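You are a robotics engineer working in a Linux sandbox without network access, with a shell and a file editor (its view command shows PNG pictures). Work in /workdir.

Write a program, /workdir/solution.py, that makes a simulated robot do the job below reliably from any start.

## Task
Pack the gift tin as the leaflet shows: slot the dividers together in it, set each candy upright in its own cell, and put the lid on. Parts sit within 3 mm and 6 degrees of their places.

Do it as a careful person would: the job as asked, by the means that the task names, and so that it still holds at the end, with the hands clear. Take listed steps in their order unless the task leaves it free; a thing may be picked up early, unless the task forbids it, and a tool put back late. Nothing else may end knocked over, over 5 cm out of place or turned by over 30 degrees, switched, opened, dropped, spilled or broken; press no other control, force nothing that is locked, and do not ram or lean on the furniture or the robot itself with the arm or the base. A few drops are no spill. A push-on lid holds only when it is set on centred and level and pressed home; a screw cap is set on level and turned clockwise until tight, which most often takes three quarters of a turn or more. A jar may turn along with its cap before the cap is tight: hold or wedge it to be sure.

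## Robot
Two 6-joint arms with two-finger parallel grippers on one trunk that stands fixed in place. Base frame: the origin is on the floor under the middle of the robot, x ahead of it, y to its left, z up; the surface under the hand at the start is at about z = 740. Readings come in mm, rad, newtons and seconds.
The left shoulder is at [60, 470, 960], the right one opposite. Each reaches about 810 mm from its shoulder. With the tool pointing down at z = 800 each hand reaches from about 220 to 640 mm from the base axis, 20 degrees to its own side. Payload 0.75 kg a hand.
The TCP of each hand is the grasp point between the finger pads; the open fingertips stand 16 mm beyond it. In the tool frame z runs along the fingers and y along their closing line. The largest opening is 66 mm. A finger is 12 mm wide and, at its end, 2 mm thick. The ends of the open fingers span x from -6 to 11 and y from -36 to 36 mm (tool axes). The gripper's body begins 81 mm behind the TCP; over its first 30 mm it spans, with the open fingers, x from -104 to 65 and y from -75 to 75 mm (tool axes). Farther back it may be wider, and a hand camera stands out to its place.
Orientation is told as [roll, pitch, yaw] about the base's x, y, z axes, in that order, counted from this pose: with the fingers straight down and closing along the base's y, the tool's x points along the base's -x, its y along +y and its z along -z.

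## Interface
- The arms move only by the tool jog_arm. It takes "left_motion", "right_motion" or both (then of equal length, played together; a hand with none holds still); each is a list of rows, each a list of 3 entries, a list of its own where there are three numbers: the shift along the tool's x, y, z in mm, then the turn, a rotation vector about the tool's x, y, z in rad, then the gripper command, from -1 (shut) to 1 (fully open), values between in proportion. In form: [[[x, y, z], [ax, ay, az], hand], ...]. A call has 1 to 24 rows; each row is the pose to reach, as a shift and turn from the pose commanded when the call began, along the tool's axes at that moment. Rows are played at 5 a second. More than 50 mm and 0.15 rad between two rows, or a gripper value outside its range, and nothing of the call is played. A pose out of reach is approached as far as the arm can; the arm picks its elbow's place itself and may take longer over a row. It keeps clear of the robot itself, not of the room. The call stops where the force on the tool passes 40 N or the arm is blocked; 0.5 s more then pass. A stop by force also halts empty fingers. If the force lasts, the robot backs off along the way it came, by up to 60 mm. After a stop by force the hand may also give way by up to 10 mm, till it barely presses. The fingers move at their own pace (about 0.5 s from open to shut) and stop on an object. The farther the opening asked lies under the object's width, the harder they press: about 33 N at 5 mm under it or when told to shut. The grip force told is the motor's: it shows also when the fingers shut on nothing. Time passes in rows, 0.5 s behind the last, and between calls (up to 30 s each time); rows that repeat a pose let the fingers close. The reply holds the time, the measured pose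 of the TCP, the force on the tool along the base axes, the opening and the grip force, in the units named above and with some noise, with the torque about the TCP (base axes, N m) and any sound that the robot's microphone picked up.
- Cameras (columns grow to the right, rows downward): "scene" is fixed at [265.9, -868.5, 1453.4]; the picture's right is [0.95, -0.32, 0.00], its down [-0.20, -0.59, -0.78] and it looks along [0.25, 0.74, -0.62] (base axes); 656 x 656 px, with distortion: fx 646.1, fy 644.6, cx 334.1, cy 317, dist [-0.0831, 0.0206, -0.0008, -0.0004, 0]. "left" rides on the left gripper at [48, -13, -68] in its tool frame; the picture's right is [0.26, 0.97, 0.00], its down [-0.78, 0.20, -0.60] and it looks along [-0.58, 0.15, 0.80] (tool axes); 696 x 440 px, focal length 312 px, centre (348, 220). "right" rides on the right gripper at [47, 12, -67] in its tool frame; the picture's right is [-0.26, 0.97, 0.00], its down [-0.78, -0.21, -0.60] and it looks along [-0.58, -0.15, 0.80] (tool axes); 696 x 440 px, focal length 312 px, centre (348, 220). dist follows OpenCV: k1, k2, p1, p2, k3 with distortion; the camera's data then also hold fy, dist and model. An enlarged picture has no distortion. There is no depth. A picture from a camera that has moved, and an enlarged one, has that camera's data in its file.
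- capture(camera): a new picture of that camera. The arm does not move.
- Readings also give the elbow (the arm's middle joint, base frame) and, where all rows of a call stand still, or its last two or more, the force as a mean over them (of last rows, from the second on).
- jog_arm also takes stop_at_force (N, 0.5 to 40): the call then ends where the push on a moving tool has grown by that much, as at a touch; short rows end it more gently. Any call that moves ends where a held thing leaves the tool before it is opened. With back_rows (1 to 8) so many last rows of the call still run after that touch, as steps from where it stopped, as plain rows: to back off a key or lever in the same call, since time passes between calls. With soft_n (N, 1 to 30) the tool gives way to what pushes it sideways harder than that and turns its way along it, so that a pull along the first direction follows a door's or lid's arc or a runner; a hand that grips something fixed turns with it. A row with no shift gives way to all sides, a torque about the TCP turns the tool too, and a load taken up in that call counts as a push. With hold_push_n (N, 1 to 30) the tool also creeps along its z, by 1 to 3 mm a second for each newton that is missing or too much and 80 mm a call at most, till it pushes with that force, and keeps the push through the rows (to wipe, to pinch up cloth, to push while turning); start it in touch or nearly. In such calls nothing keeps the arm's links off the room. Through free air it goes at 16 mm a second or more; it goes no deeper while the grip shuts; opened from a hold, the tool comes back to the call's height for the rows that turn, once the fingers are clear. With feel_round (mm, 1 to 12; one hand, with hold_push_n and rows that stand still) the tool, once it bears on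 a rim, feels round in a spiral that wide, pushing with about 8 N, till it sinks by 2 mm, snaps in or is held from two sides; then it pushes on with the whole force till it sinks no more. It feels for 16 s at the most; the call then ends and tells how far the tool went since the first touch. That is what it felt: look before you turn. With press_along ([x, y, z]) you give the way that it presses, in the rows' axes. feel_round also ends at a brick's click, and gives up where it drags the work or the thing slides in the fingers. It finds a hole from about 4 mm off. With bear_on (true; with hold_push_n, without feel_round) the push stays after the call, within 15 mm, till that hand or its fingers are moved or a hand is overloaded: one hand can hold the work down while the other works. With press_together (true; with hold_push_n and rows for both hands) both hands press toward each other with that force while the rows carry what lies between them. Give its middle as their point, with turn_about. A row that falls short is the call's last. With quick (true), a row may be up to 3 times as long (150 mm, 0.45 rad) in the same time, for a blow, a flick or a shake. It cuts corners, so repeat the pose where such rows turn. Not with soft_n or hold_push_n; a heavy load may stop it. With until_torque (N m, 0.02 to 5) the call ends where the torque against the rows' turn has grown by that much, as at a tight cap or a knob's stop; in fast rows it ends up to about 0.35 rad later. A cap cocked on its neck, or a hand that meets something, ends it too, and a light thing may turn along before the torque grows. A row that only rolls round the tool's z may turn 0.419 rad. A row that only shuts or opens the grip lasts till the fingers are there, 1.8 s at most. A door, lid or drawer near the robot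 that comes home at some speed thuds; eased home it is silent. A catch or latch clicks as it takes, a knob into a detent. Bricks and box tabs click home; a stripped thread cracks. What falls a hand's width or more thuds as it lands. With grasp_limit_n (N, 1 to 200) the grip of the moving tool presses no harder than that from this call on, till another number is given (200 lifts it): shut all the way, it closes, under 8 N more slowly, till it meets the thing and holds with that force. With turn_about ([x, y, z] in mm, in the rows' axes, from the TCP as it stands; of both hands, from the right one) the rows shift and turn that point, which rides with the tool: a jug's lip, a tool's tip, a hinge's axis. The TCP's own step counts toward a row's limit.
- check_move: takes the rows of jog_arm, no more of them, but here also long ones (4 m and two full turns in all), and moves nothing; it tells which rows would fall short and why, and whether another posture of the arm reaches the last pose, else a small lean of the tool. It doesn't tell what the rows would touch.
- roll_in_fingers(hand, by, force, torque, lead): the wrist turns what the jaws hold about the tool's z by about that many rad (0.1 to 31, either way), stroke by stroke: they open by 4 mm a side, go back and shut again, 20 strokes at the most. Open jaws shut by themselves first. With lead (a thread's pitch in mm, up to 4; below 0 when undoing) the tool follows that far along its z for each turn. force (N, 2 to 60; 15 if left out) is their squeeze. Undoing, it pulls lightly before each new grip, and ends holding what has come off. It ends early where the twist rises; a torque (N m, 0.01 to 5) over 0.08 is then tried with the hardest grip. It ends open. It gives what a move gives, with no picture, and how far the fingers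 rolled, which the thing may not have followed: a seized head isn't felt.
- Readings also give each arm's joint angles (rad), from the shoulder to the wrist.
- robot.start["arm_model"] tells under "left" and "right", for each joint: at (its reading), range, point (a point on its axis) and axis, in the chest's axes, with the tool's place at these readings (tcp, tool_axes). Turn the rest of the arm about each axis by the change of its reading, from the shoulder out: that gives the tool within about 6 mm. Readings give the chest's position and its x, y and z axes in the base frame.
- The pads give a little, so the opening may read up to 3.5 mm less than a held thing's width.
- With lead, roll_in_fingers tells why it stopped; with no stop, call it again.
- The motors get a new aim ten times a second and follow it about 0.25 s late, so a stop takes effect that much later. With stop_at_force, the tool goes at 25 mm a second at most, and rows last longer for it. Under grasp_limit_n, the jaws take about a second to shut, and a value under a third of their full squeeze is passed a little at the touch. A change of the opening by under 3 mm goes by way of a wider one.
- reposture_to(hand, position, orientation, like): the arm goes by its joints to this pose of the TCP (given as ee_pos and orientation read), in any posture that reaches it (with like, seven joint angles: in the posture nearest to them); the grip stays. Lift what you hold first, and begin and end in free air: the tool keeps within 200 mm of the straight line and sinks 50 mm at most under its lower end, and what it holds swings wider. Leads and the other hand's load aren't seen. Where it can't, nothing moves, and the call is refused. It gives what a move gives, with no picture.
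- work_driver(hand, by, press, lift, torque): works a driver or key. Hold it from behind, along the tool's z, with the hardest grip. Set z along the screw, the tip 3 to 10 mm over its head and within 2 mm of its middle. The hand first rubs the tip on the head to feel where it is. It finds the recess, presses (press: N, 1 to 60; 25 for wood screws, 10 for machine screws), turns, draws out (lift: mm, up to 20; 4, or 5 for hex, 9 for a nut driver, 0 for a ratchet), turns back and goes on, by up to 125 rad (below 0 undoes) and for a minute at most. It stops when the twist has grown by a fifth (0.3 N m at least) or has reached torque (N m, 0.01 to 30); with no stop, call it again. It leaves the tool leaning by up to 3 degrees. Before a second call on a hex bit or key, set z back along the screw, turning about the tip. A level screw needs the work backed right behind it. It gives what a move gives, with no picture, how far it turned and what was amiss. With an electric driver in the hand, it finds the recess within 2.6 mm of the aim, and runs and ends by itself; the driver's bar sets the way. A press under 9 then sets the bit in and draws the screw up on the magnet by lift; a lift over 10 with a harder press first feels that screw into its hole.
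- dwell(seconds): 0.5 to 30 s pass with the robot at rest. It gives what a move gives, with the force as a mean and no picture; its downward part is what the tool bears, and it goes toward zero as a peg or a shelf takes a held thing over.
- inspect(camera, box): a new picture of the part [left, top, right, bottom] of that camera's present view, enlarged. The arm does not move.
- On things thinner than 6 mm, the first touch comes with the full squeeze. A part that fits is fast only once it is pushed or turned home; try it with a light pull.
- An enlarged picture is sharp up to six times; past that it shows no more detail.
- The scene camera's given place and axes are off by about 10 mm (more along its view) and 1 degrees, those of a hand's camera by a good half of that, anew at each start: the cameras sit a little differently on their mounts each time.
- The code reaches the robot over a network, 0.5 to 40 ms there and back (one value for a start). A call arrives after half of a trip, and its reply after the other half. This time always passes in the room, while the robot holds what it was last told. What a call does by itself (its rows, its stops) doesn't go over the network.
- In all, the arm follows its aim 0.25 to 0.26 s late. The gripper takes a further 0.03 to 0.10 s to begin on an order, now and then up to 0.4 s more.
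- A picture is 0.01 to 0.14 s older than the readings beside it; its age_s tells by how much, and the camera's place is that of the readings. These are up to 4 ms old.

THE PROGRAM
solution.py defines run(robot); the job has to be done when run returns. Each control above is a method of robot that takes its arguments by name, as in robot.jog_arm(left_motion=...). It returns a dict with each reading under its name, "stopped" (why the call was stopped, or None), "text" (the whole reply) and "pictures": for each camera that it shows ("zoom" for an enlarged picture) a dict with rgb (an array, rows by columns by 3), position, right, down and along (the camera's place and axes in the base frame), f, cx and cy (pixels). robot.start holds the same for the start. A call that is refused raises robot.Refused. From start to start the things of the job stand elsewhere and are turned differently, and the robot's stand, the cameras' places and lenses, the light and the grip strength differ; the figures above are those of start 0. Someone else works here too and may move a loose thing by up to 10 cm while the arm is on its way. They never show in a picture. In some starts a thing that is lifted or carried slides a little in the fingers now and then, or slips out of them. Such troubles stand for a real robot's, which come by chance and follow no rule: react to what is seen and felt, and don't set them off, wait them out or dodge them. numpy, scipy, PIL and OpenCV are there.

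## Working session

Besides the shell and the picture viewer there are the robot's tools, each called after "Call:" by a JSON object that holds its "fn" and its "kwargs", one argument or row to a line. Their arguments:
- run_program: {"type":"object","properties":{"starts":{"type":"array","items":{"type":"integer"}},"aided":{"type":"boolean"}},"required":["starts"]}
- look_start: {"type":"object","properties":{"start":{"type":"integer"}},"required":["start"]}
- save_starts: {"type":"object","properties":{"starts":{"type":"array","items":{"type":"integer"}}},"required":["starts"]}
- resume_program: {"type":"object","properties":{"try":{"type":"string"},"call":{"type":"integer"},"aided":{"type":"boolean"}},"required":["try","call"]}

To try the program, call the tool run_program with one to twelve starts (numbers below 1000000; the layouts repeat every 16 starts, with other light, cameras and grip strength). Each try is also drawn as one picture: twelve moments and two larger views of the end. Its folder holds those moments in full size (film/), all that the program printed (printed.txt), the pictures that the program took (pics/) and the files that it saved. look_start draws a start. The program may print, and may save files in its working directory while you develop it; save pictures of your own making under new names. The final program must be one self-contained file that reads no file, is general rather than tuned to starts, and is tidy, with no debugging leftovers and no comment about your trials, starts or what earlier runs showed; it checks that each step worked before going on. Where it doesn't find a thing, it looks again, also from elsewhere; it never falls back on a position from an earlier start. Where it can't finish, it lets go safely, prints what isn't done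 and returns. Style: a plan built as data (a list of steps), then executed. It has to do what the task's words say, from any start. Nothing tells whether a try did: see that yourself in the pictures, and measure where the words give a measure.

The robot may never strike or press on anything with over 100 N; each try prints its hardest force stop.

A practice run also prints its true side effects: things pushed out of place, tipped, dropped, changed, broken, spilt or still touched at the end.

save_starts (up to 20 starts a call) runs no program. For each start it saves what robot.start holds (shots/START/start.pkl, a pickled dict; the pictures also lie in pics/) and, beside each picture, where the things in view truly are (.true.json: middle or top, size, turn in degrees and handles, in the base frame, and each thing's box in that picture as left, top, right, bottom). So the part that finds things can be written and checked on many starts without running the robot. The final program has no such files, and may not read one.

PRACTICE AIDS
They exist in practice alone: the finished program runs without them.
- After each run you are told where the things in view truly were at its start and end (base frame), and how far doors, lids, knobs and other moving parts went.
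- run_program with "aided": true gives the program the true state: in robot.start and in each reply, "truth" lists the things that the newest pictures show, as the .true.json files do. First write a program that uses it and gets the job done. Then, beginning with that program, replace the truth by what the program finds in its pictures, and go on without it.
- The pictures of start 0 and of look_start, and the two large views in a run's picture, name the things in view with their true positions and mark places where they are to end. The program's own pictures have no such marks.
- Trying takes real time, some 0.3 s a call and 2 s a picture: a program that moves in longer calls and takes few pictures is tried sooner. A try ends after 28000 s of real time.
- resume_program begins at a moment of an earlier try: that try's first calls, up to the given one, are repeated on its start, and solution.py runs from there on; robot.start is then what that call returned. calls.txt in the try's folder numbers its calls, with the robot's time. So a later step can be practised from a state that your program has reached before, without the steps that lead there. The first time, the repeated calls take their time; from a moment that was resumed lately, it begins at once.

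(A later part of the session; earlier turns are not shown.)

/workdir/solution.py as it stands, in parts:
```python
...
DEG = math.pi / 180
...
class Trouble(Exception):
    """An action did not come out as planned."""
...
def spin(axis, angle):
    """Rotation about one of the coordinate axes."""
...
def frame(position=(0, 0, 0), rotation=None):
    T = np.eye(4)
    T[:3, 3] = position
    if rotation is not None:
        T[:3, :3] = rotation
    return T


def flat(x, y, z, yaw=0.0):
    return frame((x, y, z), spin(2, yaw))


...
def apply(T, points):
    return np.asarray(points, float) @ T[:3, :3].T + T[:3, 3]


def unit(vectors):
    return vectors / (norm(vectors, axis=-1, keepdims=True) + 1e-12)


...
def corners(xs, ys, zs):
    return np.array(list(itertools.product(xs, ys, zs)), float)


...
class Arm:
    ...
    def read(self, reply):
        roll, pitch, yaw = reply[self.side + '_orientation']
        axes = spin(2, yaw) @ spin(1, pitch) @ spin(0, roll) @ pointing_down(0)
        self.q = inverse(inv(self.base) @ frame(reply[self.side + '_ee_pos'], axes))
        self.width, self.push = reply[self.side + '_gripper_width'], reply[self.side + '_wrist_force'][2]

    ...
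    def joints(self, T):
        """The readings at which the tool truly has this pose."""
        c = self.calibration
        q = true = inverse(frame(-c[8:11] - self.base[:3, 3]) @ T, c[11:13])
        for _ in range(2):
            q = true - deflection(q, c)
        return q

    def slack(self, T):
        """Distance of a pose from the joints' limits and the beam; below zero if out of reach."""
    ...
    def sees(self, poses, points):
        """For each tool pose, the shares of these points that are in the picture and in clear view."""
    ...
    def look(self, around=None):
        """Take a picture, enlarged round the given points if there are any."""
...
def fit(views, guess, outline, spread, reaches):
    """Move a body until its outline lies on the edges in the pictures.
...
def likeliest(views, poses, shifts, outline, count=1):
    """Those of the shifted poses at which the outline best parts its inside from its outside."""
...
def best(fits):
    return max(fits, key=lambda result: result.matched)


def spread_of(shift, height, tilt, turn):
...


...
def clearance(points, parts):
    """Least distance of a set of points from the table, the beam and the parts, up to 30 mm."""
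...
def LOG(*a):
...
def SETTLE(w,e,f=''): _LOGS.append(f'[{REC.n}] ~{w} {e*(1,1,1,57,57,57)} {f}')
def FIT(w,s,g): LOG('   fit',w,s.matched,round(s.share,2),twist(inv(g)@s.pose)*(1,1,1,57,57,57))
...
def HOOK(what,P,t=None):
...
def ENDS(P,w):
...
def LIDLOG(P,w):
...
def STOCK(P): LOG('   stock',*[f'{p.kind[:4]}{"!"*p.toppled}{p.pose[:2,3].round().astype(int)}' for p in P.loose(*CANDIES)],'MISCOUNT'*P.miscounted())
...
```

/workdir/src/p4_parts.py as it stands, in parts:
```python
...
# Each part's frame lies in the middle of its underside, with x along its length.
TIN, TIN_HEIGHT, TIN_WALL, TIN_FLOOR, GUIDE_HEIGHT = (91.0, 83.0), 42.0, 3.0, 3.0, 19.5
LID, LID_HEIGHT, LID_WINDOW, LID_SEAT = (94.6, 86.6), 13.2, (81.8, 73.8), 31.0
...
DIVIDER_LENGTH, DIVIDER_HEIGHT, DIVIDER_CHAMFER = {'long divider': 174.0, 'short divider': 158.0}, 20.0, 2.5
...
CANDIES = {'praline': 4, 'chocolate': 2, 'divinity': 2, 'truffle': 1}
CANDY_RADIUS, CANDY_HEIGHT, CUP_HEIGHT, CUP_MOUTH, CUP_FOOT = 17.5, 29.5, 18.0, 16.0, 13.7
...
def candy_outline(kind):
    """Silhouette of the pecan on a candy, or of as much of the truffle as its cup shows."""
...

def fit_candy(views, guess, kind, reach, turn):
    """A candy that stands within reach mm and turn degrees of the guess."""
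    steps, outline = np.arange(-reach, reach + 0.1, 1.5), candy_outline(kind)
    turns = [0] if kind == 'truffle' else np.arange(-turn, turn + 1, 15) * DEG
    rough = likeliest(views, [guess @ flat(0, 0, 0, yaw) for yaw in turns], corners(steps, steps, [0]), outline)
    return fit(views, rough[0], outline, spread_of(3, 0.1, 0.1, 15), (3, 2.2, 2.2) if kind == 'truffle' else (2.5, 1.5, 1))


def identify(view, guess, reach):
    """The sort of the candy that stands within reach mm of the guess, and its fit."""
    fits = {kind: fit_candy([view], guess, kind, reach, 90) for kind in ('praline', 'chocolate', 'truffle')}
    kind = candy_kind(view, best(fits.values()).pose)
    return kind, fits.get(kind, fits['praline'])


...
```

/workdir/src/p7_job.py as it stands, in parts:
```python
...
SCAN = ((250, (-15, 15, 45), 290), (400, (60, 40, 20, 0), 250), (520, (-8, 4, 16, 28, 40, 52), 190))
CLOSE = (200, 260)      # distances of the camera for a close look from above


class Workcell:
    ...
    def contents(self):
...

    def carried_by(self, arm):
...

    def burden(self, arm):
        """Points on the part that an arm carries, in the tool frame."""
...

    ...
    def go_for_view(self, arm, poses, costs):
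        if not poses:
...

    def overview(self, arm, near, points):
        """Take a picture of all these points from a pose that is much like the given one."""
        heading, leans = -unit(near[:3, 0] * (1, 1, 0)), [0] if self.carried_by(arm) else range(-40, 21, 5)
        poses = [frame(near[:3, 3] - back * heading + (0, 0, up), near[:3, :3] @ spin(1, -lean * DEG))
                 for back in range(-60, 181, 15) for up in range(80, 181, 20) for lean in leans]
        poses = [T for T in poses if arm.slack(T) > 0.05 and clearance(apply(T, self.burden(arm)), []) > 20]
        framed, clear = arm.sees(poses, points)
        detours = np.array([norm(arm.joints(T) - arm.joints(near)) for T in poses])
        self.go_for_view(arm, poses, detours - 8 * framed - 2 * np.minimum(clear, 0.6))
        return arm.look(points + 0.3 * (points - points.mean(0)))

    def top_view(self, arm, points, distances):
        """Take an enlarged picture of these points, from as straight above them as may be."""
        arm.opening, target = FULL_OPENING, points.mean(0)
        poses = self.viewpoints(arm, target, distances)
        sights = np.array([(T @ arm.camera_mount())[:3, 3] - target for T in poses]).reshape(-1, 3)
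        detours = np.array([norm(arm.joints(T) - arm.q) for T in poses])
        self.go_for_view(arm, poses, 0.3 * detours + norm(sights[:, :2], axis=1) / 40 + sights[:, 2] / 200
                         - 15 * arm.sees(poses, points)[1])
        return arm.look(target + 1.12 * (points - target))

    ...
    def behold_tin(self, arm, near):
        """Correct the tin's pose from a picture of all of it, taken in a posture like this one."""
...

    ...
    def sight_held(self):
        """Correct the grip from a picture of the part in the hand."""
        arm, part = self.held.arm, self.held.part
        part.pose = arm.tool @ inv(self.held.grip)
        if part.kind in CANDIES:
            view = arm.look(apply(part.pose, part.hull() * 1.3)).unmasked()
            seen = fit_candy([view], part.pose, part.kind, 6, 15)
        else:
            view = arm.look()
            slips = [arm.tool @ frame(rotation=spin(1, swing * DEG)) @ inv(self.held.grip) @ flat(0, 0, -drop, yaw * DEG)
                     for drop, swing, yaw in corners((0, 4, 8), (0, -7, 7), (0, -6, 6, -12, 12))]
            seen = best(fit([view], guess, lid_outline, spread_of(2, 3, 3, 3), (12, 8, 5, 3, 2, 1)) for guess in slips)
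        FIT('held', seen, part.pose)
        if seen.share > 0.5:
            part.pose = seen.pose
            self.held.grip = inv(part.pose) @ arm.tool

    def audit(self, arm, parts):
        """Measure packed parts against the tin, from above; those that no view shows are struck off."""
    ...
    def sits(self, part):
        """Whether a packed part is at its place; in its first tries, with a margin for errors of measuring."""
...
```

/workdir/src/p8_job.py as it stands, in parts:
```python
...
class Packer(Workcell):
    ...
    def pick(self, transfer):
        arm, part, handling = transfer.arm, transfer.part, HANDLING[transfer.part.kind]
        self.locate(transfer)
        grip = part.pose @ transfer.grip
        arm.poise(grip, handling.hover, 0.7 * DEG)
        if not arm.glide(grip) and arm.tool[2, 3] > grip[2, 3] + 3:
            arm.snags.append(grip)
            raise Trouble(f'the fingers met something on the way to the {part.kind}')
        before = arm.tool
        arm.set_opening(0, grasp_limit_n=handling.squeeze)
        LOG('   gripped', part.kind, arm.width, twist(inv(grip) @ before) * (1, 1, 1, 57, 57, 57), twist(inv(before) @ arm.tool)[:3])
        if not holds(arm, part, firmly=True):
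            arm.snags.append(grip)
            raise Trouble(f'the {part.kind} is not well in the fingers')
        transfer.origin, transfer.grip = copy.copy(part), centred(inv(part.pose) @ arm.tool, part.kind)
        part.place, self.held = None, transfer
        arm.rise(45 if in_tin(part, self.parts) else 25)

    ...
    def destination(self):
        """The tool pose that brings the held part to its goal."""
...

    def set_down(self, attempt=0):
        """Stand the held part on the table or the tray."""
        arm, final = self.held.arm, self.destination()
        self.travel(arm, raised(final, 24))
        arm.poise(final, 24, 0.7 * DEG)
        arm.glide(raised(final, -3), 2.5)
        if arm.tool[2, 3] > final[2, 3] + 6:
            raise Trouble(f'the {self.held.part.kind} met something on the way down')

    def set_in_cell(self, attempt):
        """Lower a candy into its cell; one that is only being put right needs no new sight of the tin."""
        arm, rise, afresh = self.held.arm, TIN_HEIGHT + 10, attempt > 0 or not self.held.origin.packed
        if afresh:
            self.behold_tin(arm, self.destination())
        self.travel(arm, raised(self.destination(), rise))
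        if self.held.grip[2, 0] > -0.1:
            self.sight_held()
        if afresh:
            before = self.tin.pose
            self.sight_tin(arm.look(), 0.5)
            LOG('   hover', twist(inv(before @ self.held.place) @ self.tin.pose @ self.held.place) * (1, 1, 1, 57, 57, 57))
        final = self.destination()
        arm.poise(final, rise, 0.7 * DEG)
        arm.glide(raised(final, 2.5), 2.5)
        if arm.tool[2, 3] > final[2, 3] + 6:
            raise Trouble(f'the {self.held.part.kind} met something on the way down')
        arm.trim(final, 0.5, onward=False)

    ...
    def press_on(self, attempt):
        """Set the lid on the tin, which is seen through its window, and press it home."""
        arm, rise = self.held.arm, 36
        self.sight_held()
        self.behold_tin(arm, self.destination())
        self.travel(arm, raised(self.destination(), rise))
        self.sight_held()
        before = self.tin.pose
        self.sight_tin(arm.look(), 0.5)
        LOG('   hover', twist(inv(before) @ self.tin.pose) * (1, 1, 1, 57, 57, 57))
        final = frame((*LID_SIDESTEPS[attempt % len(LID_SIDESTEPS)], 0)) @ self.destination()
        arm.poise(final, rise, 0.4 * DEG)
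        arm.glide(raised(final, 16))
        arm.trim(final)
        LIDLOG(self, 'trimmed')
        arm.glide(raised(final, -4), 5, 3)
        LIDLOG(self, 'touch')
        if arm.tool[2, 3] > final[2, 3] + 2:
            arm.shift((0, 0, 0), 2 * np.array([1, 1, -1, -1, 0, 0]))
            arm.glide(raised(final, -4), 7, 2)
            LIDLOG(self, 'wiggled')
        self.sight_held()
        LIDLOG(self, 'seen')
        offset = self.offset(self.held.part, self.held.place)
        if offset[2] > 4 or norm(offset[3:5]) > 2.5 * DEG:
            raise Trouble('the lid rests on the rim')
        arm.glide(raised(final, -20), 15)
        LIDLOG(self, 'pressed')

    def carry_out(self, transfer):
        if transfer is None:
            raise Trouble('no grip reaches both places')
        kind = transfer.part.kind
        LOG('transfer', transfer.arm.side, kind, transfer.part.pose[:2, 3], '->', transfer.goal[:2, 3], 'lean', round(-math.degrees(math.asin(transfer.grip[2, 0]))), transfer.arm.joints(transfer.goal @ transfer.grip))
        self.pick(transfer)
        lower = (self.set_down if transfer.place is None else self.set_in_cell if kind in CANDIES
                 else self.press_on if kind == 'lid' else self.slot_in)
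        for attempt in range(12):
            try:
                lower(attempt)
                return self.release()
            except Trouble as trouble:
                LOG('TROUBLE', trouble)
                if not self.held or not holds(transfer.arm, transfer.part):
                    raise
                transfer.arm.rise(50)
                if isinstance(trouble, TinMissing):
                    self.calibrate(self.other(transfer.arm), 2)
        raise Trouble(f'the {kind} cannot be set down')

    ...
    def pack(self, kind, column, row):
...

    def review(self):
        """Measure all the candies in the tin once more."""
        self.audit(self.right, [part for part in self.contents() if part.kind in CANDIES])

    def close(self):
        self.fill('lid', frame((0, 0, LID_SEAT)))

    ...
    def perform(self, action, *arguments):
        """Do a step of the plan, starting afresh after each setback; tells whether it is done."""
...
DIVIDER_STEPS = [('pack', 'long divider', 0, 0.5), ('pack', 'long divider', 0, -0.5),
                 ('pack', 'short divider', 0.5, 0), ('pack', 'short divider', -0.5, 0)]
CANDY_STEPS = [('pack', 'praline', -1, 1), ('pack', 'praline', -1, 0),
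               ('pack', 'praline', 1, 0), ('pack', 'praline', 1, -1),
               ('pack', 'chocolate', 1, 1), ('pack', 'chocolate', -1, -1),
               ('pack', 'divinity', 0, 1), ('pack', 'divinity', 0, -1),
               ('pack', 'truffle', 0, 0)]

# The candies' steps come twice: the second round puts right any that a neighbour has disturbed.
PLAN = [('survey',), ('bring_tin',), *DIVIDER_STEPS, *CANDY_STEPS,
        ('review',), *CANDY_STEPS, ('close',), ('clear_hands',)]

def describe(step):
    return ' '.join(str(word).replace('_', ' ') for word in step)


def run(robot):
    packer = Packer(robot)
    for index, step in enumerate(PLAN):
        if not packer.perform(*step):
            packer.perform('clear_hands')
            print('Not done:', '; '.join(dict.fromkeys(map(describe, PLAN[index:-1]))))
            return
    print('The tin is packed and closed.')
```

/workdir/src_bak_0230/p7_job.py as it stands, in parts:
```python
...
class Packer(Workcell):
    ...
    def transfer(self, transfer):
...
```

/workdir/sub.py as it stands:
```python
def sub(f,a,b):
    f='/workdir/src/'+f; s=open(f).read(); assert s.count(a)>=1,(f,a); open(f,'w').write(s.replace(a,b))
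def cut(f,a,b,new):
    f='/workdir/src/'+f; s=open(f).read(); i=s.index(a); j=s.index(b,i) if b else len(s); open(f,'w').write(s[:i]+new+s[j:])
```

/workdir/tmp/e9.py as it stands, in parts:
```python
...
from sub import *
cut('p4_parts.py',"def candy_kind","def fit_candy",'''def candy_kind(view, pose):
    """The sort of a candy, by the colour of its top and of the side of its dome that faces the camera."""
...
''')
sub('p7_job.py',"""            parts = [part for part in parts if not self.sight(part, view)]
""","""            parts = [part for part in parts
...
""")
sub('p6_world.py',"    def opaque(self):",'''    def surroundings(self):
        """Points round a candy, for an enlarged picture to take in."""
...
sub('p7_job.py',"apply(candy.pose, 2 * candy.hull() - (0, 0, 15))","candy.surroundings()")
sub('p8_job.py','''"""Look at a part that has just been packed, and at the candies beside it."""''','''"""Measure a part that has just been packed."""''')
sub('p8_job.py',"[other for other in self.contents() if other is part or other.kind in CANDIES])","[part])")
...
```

```bash
cd /workdir && cp -r src src_bak_1200 && cat > tmp/ed1.py <<'EOF'
import sys; sys.path.insert(0,'/workdir')
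from sub import *
cut('p4_parts.py','def fit_candy(','def identify(','''def fit_candy(views, guess, kind, reach, turn, count=3):
    """A candy that stands within reach mm and turn degrees of the guess; the best of count fits."""
    steps, outline = np.arange(-reach, reach + 0.1, 1.5), candy_outline(kind)
    turns = [0] if kind == 'truffle' else np.arange(-turn, turn + 1, 15) * DEG
    rough = likeliest(views, [guess @ flat(0, 0, 0, yaw) for yaw in turns], corners(steps, steps, [0]), outline, count)
    reaches = (3, 2.2, 2.2) if kind == 'truffle' else (2.5, 1.5, 1)
    return best(fit(views, pose, outline, spread_of(3, 0.1, 0.1, 15), reaches) for pose in rough)


''')
sub('p4_parts.py','fit_candy([view], guess, kind, reach, 90) for','fit_candy([view], guess, kind, reach, 90, 1) for')
sub('p7_job.py','''CLOSE = (200, 260)      # distances of the camera for a close look from above
''','''CLOSE = (200, 260)      # distances of the camera for a close look from above
BRINK = 300             # a candy or lid that slips at a smaller x may fall off the table
''')
cut('p7_job.py','    def overview(self','    def top_view(','''    def overview(self, arm, near, points):
        """Take a picture of all these points from a pose that is much like the given one."""
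        load, heading = self.carried_by(arm), -unit(near[:3, 0] * (1, 1, 0))
        leans = [0] if load else range(-40, 21, 5)
        poses = [frame(near[:3, 3] - back * heading + (0, 0, up), near[:3, :3] @ spin(1, -lean * DEG))
                 for back in range(-60, 181, 15) for up in range(80, 181, 20) for lean in leans]
        poses = [T for T in poses if arm.slack(T) > 0.05 and clearance(apply(T, self.burden(arm)), []) > 20]
        framed, clear = arm.sees(poses, points)
        costs = np.array([norm(arm.joints(T) - arm.joints(near)) for T in poses])
        if load and load.kind not in DIVIDER_LENGTH:
            costs += [max(0, BRINK - T[0, 3]) / 25 for T in poses]
        self.go_for_view(arm, poses, costs - 8 * framed - 2 * np.minimum(clear, 0.6))
        return arm.look(points + 0.3 * (points - points.mean(0)))

''')
sub('p8_job.py','''        arm, rise = self.held.arm, 36
        self.sight_held()
        self.behold_tin(arm, self.destination())
''','''        arm, rise = self.held.arm, 36
        self.sight_held()
        if attempt or self.held.part.tries > 1:
            self.behold_tin(arm, self.destination())
''')
sub('p8_job.py','''        self.pick(transfer)
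        lower =''','''        if kind == 'lid' and transfer.part.tries == 1:      # once in the hand, it hides much of the tin
            self.behold_tin(transfer.arm, transfer.goal @ transfer.grip)
        self.pick(transfer)
        lower =''')
cut('p8_job.py','    def review(self):','    def close(self):','''    def review(self, steps):
        """Measure all the candies in the tin, and redo their steps till none is found out of place."""
        for _ in range(6):
            candies = [part for part in self.contents() if part.kind in CANDIES]
            self.audit(self.right, candies)
            if len(candies) == len(steps) and all(self.sits(candy) for candy in candies):
                return
            for _, *arguments in steps:
                self.pack(*arguments)
        raise Trouble('the candies do not stay in their places')

''')
sub('p8_job.py','def review(self, steps):','def review(self):')
sub('p8_job.py','len(steps)','len(CANDY_STEPS)')
sub('p8_job.py','for _, *arguments in steps:','for _, *arguments in CANDY_STEPS:')
cut('p8_job.py',"\n# The candies' steps come twice",'def describe(','''PLAN = [('survey',), ('bring_tin',), *DIVIDER_STEPS, *CANDY_STEPS, ('review',), ('close',), ('clear_hands',)]


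''')
sub('p8_job.py','        before = arm.tool\n','        before = arm.tool  # dev\n')
sub('p8_job.py','before = self.tin.pose\n','before = self.tin.pose  # dev\n')
EOF
python tmp/ed1.py && cat > final.py <<'EOF'
import glob,re,os,ast
os.chdir('/workdir')
src=''.join(open(f).read() for f in sorted(glob.glob('src/p*.py')))
keep=[l for l in src.split('\n') if not re.match(r'\s*(LOG|SETTLE|FIT|ENDS|HOOK|LIDLOG|STOCK)\(',l) and not l.endswith('# dev')]
out='\n'.join(keep).rstrip()+'\n'; tree=ast.parse(out); open('solution.py','w').write(out)
import builtins
names={n.id for n in ast.walk(tree) if isinstance(n,ast.Name) and isinstance(n.ctx,ast.Load)}
attrs={n.attr for n in ast.walk(tree) if isinstance(n,ast.Attribute) and isinstance(n.ctx,ast.Load)}
strs={n.value for n in ast.walk(tree) if isinstance(n,ast.Constant) and isinstance(n.value,str)}
stored={n.id for n in ast.walk(tree) if isinstance(n,ast.Name) and isinstance(n.ctx,ast.Store)}
defs={n.name for n in ast.walk(tree) if isinstance(n,(ast.FunctionDef,ast.ClassDef))}
args={n.arg for n in ast.walk(tree) if isinstance(n,ast.arg)}|{n.name for n in ast.walk(tree) if isinstance(n,ast.ExceptHandler)}
imps={(a.asname or a.name) for n in ast.walk(tree) if isinstance(n,(ast.Import,ast.ImportFrom)) for a in n.names}
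print('undefined',names-stored-defs-args-imps-set(dir(builtins)))
print('unused',(stored|defs|imps)-names-attrs-strs-{'_','run','__init__'})
for f in ast.walk(tree):
    if isinstance(f,ast.FunctionDef):
        u={n.id for n in ast.walk(f) if isinstance(n,ast.Name) and isinstance(n.ctx,ast.Store)}|{a.arg for a in f.args.args}
        u-={n.id for n in ast.walk(f) if isinstance(n,ast.Name) and isinstance(n.ctx,ast.Load)}|{'_','self'}
        if u: print('unused local',f.name,u)
print('lines',len(keep),'long',[(i+1,len(l)) for i,l in enumerate(keep) if len(l)>120])
EOF
python final.py; awk 'length>120{print NR": "$0}' solution.py
```

```text
undefined set()
unused {'GUIDE_HEIGHT'}
unused local set_down {'attempt'}
lines 2101 long [(937, 122), (1229, 121), (1710, 121)]
937:         pleats += [(*foot + z * slope, *slope, 1 if 0 < z < CUP_HEIGHT else -1) for z in (-4, 3, 7, 11, 15, 22) if facing]
1229:     poses = [fallen(guess @ flat(x, y, 0, yaw * DEG), parts) for x, y, yaw in corners(places, places, range(-18, 19, 3))]
1710:             slips = [arm.tool @ frame(rotation=spin(1, swing * DEG)) @ inv(self.held.grip) @ flat(0, 0, -drop, yaw * DEG)
```

```bash
cd /workdir && cat > tmp/ed1.py <<'EOF'
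import sys; sys.path.insert(0,'/workdir')
from sub import *
sub('p4_parts.py','TIN, TIN_HEIGHT, TIN_WALL, TIN_FLOOR, GUIDE_HEIGHT = (91.0, 83.0), 42.0, 3.0, 3.0, 19.5','TIN, TIN_HEIGHT, TIN_WALL, TIN_FLOOR = (91.0, 83.0), 42.0, 3.0, 3.0')
sub('p4_parts.py','''1 if 0 < z < CUP_HEIGHT else -1) for z in (-4, 3, 7, 11, 15, 22) if facing]''','''1 if 0 < z < CUP_HEIGHT else -1)
                   for z in (-4, 3, 7, 11, 15, 22) if facing]''')
sub('p6_world.py','''parts) for x, y, yaw in corners(places, places, range(-18, 19, 3))]''','''parts)
             for x, y, yaw in corners(places, places, range(-18, 19, 3))]''')
cut('p7_job.py','            slips = [arm.tool','            seen = best(fit([view], guess, lid_outline','''            slips = [arm.tool @ frame(rotation=spin(1, swing)) @ inv(self.held.grip) @ flat(0, 0, -drop, yaw)
                     for drop, swing, yaw in corners((0, 4, 8), (0, -7, 7), (0, -6, 6, -12, 12)) * (1, DEG, DEG)]
''')
sub('p8_job.py','def set_down(self, attempt=0):','def set_down(self, _attempt):')
cut('p8_job.py','def run(robot):',None,'''def run(robot):
    packer = Packer(robot)
    for index, step in enumerate(PLAN):
        if not packer.perform(*step):
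            undone = PLAN[index:-1] if packer.perform('clear_hands') else PLAN[index:]
            print('Not done:', '; '.join(map(describe, undone)))
            return
    print('The tin is packed and closed.')
''')
EOF
python tmp/ed1.py; grep -n 'set_down(' src/*.py; grep -n GUIDE_HEIGHT dev_run.py; python final.py; python -c "import solution; print(len(solution.PLAN))"; grep -n '#' solution.py | grep -v -- '-----' | cut -c1-130 | tail -22; cp solution.py tmp/final_A.py
```

```text
src/p8_job.py:83:    def set_down(self, _attempt):
undefined set()
unused set()
unused local set_down {'_attempt'}
lines 2103 long []
18
1067:    sites: tuple        # points to pinch, each with the heading of the hand in degrees
1068:    depth: float        # how far the fingertips reach past that point
1070:    width: float        # of the part between the pads
1071:    approach: float     # opening on the way down to it
1072:    release: float      # opening to let it go
1073:    squeeze: float      # N
1074:    hover: float        # how far over the grip the fingers are clear of it
1103:    place: np.ndarray = None    # where it belongs in the tin's frame, once it is there
1104:    tries: int = 0              # at setting it there
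1163:            poor_view = 0.2 if self.kind in CANDIES else 0      # for each degree of forward lean
1273:STEEP = 16      # degrees; a hand that leans farther forward sees too little to set a candy well
1283:    opening: float              # of the fingers on the way down to the part
1284:    place: np.ndarray = None    # the goal in the tin's frame, for parts that are packed
1285:    origin: Part = None         # the part as it was before it was picked up
1400:# Rings of places from which an arm pictures the table: radius, bearings and height of the tool.
1402:CLOSE = (200, 260)      # distances of the camera for a close look from above
1403:BRINK = 300             # a candy or lid that slips at a smaller x may fall off the table
1416:        self.held = None        # the transfer under way, with its grip as last measured
1508:    # the survey
1665:    # close looks
1749:# Where successive attempts aim, in mm from the measured place.
1931:        if kind == 'lid' and transfer.part.tries == 1:      # once in the hand, it hides much of the tin
```

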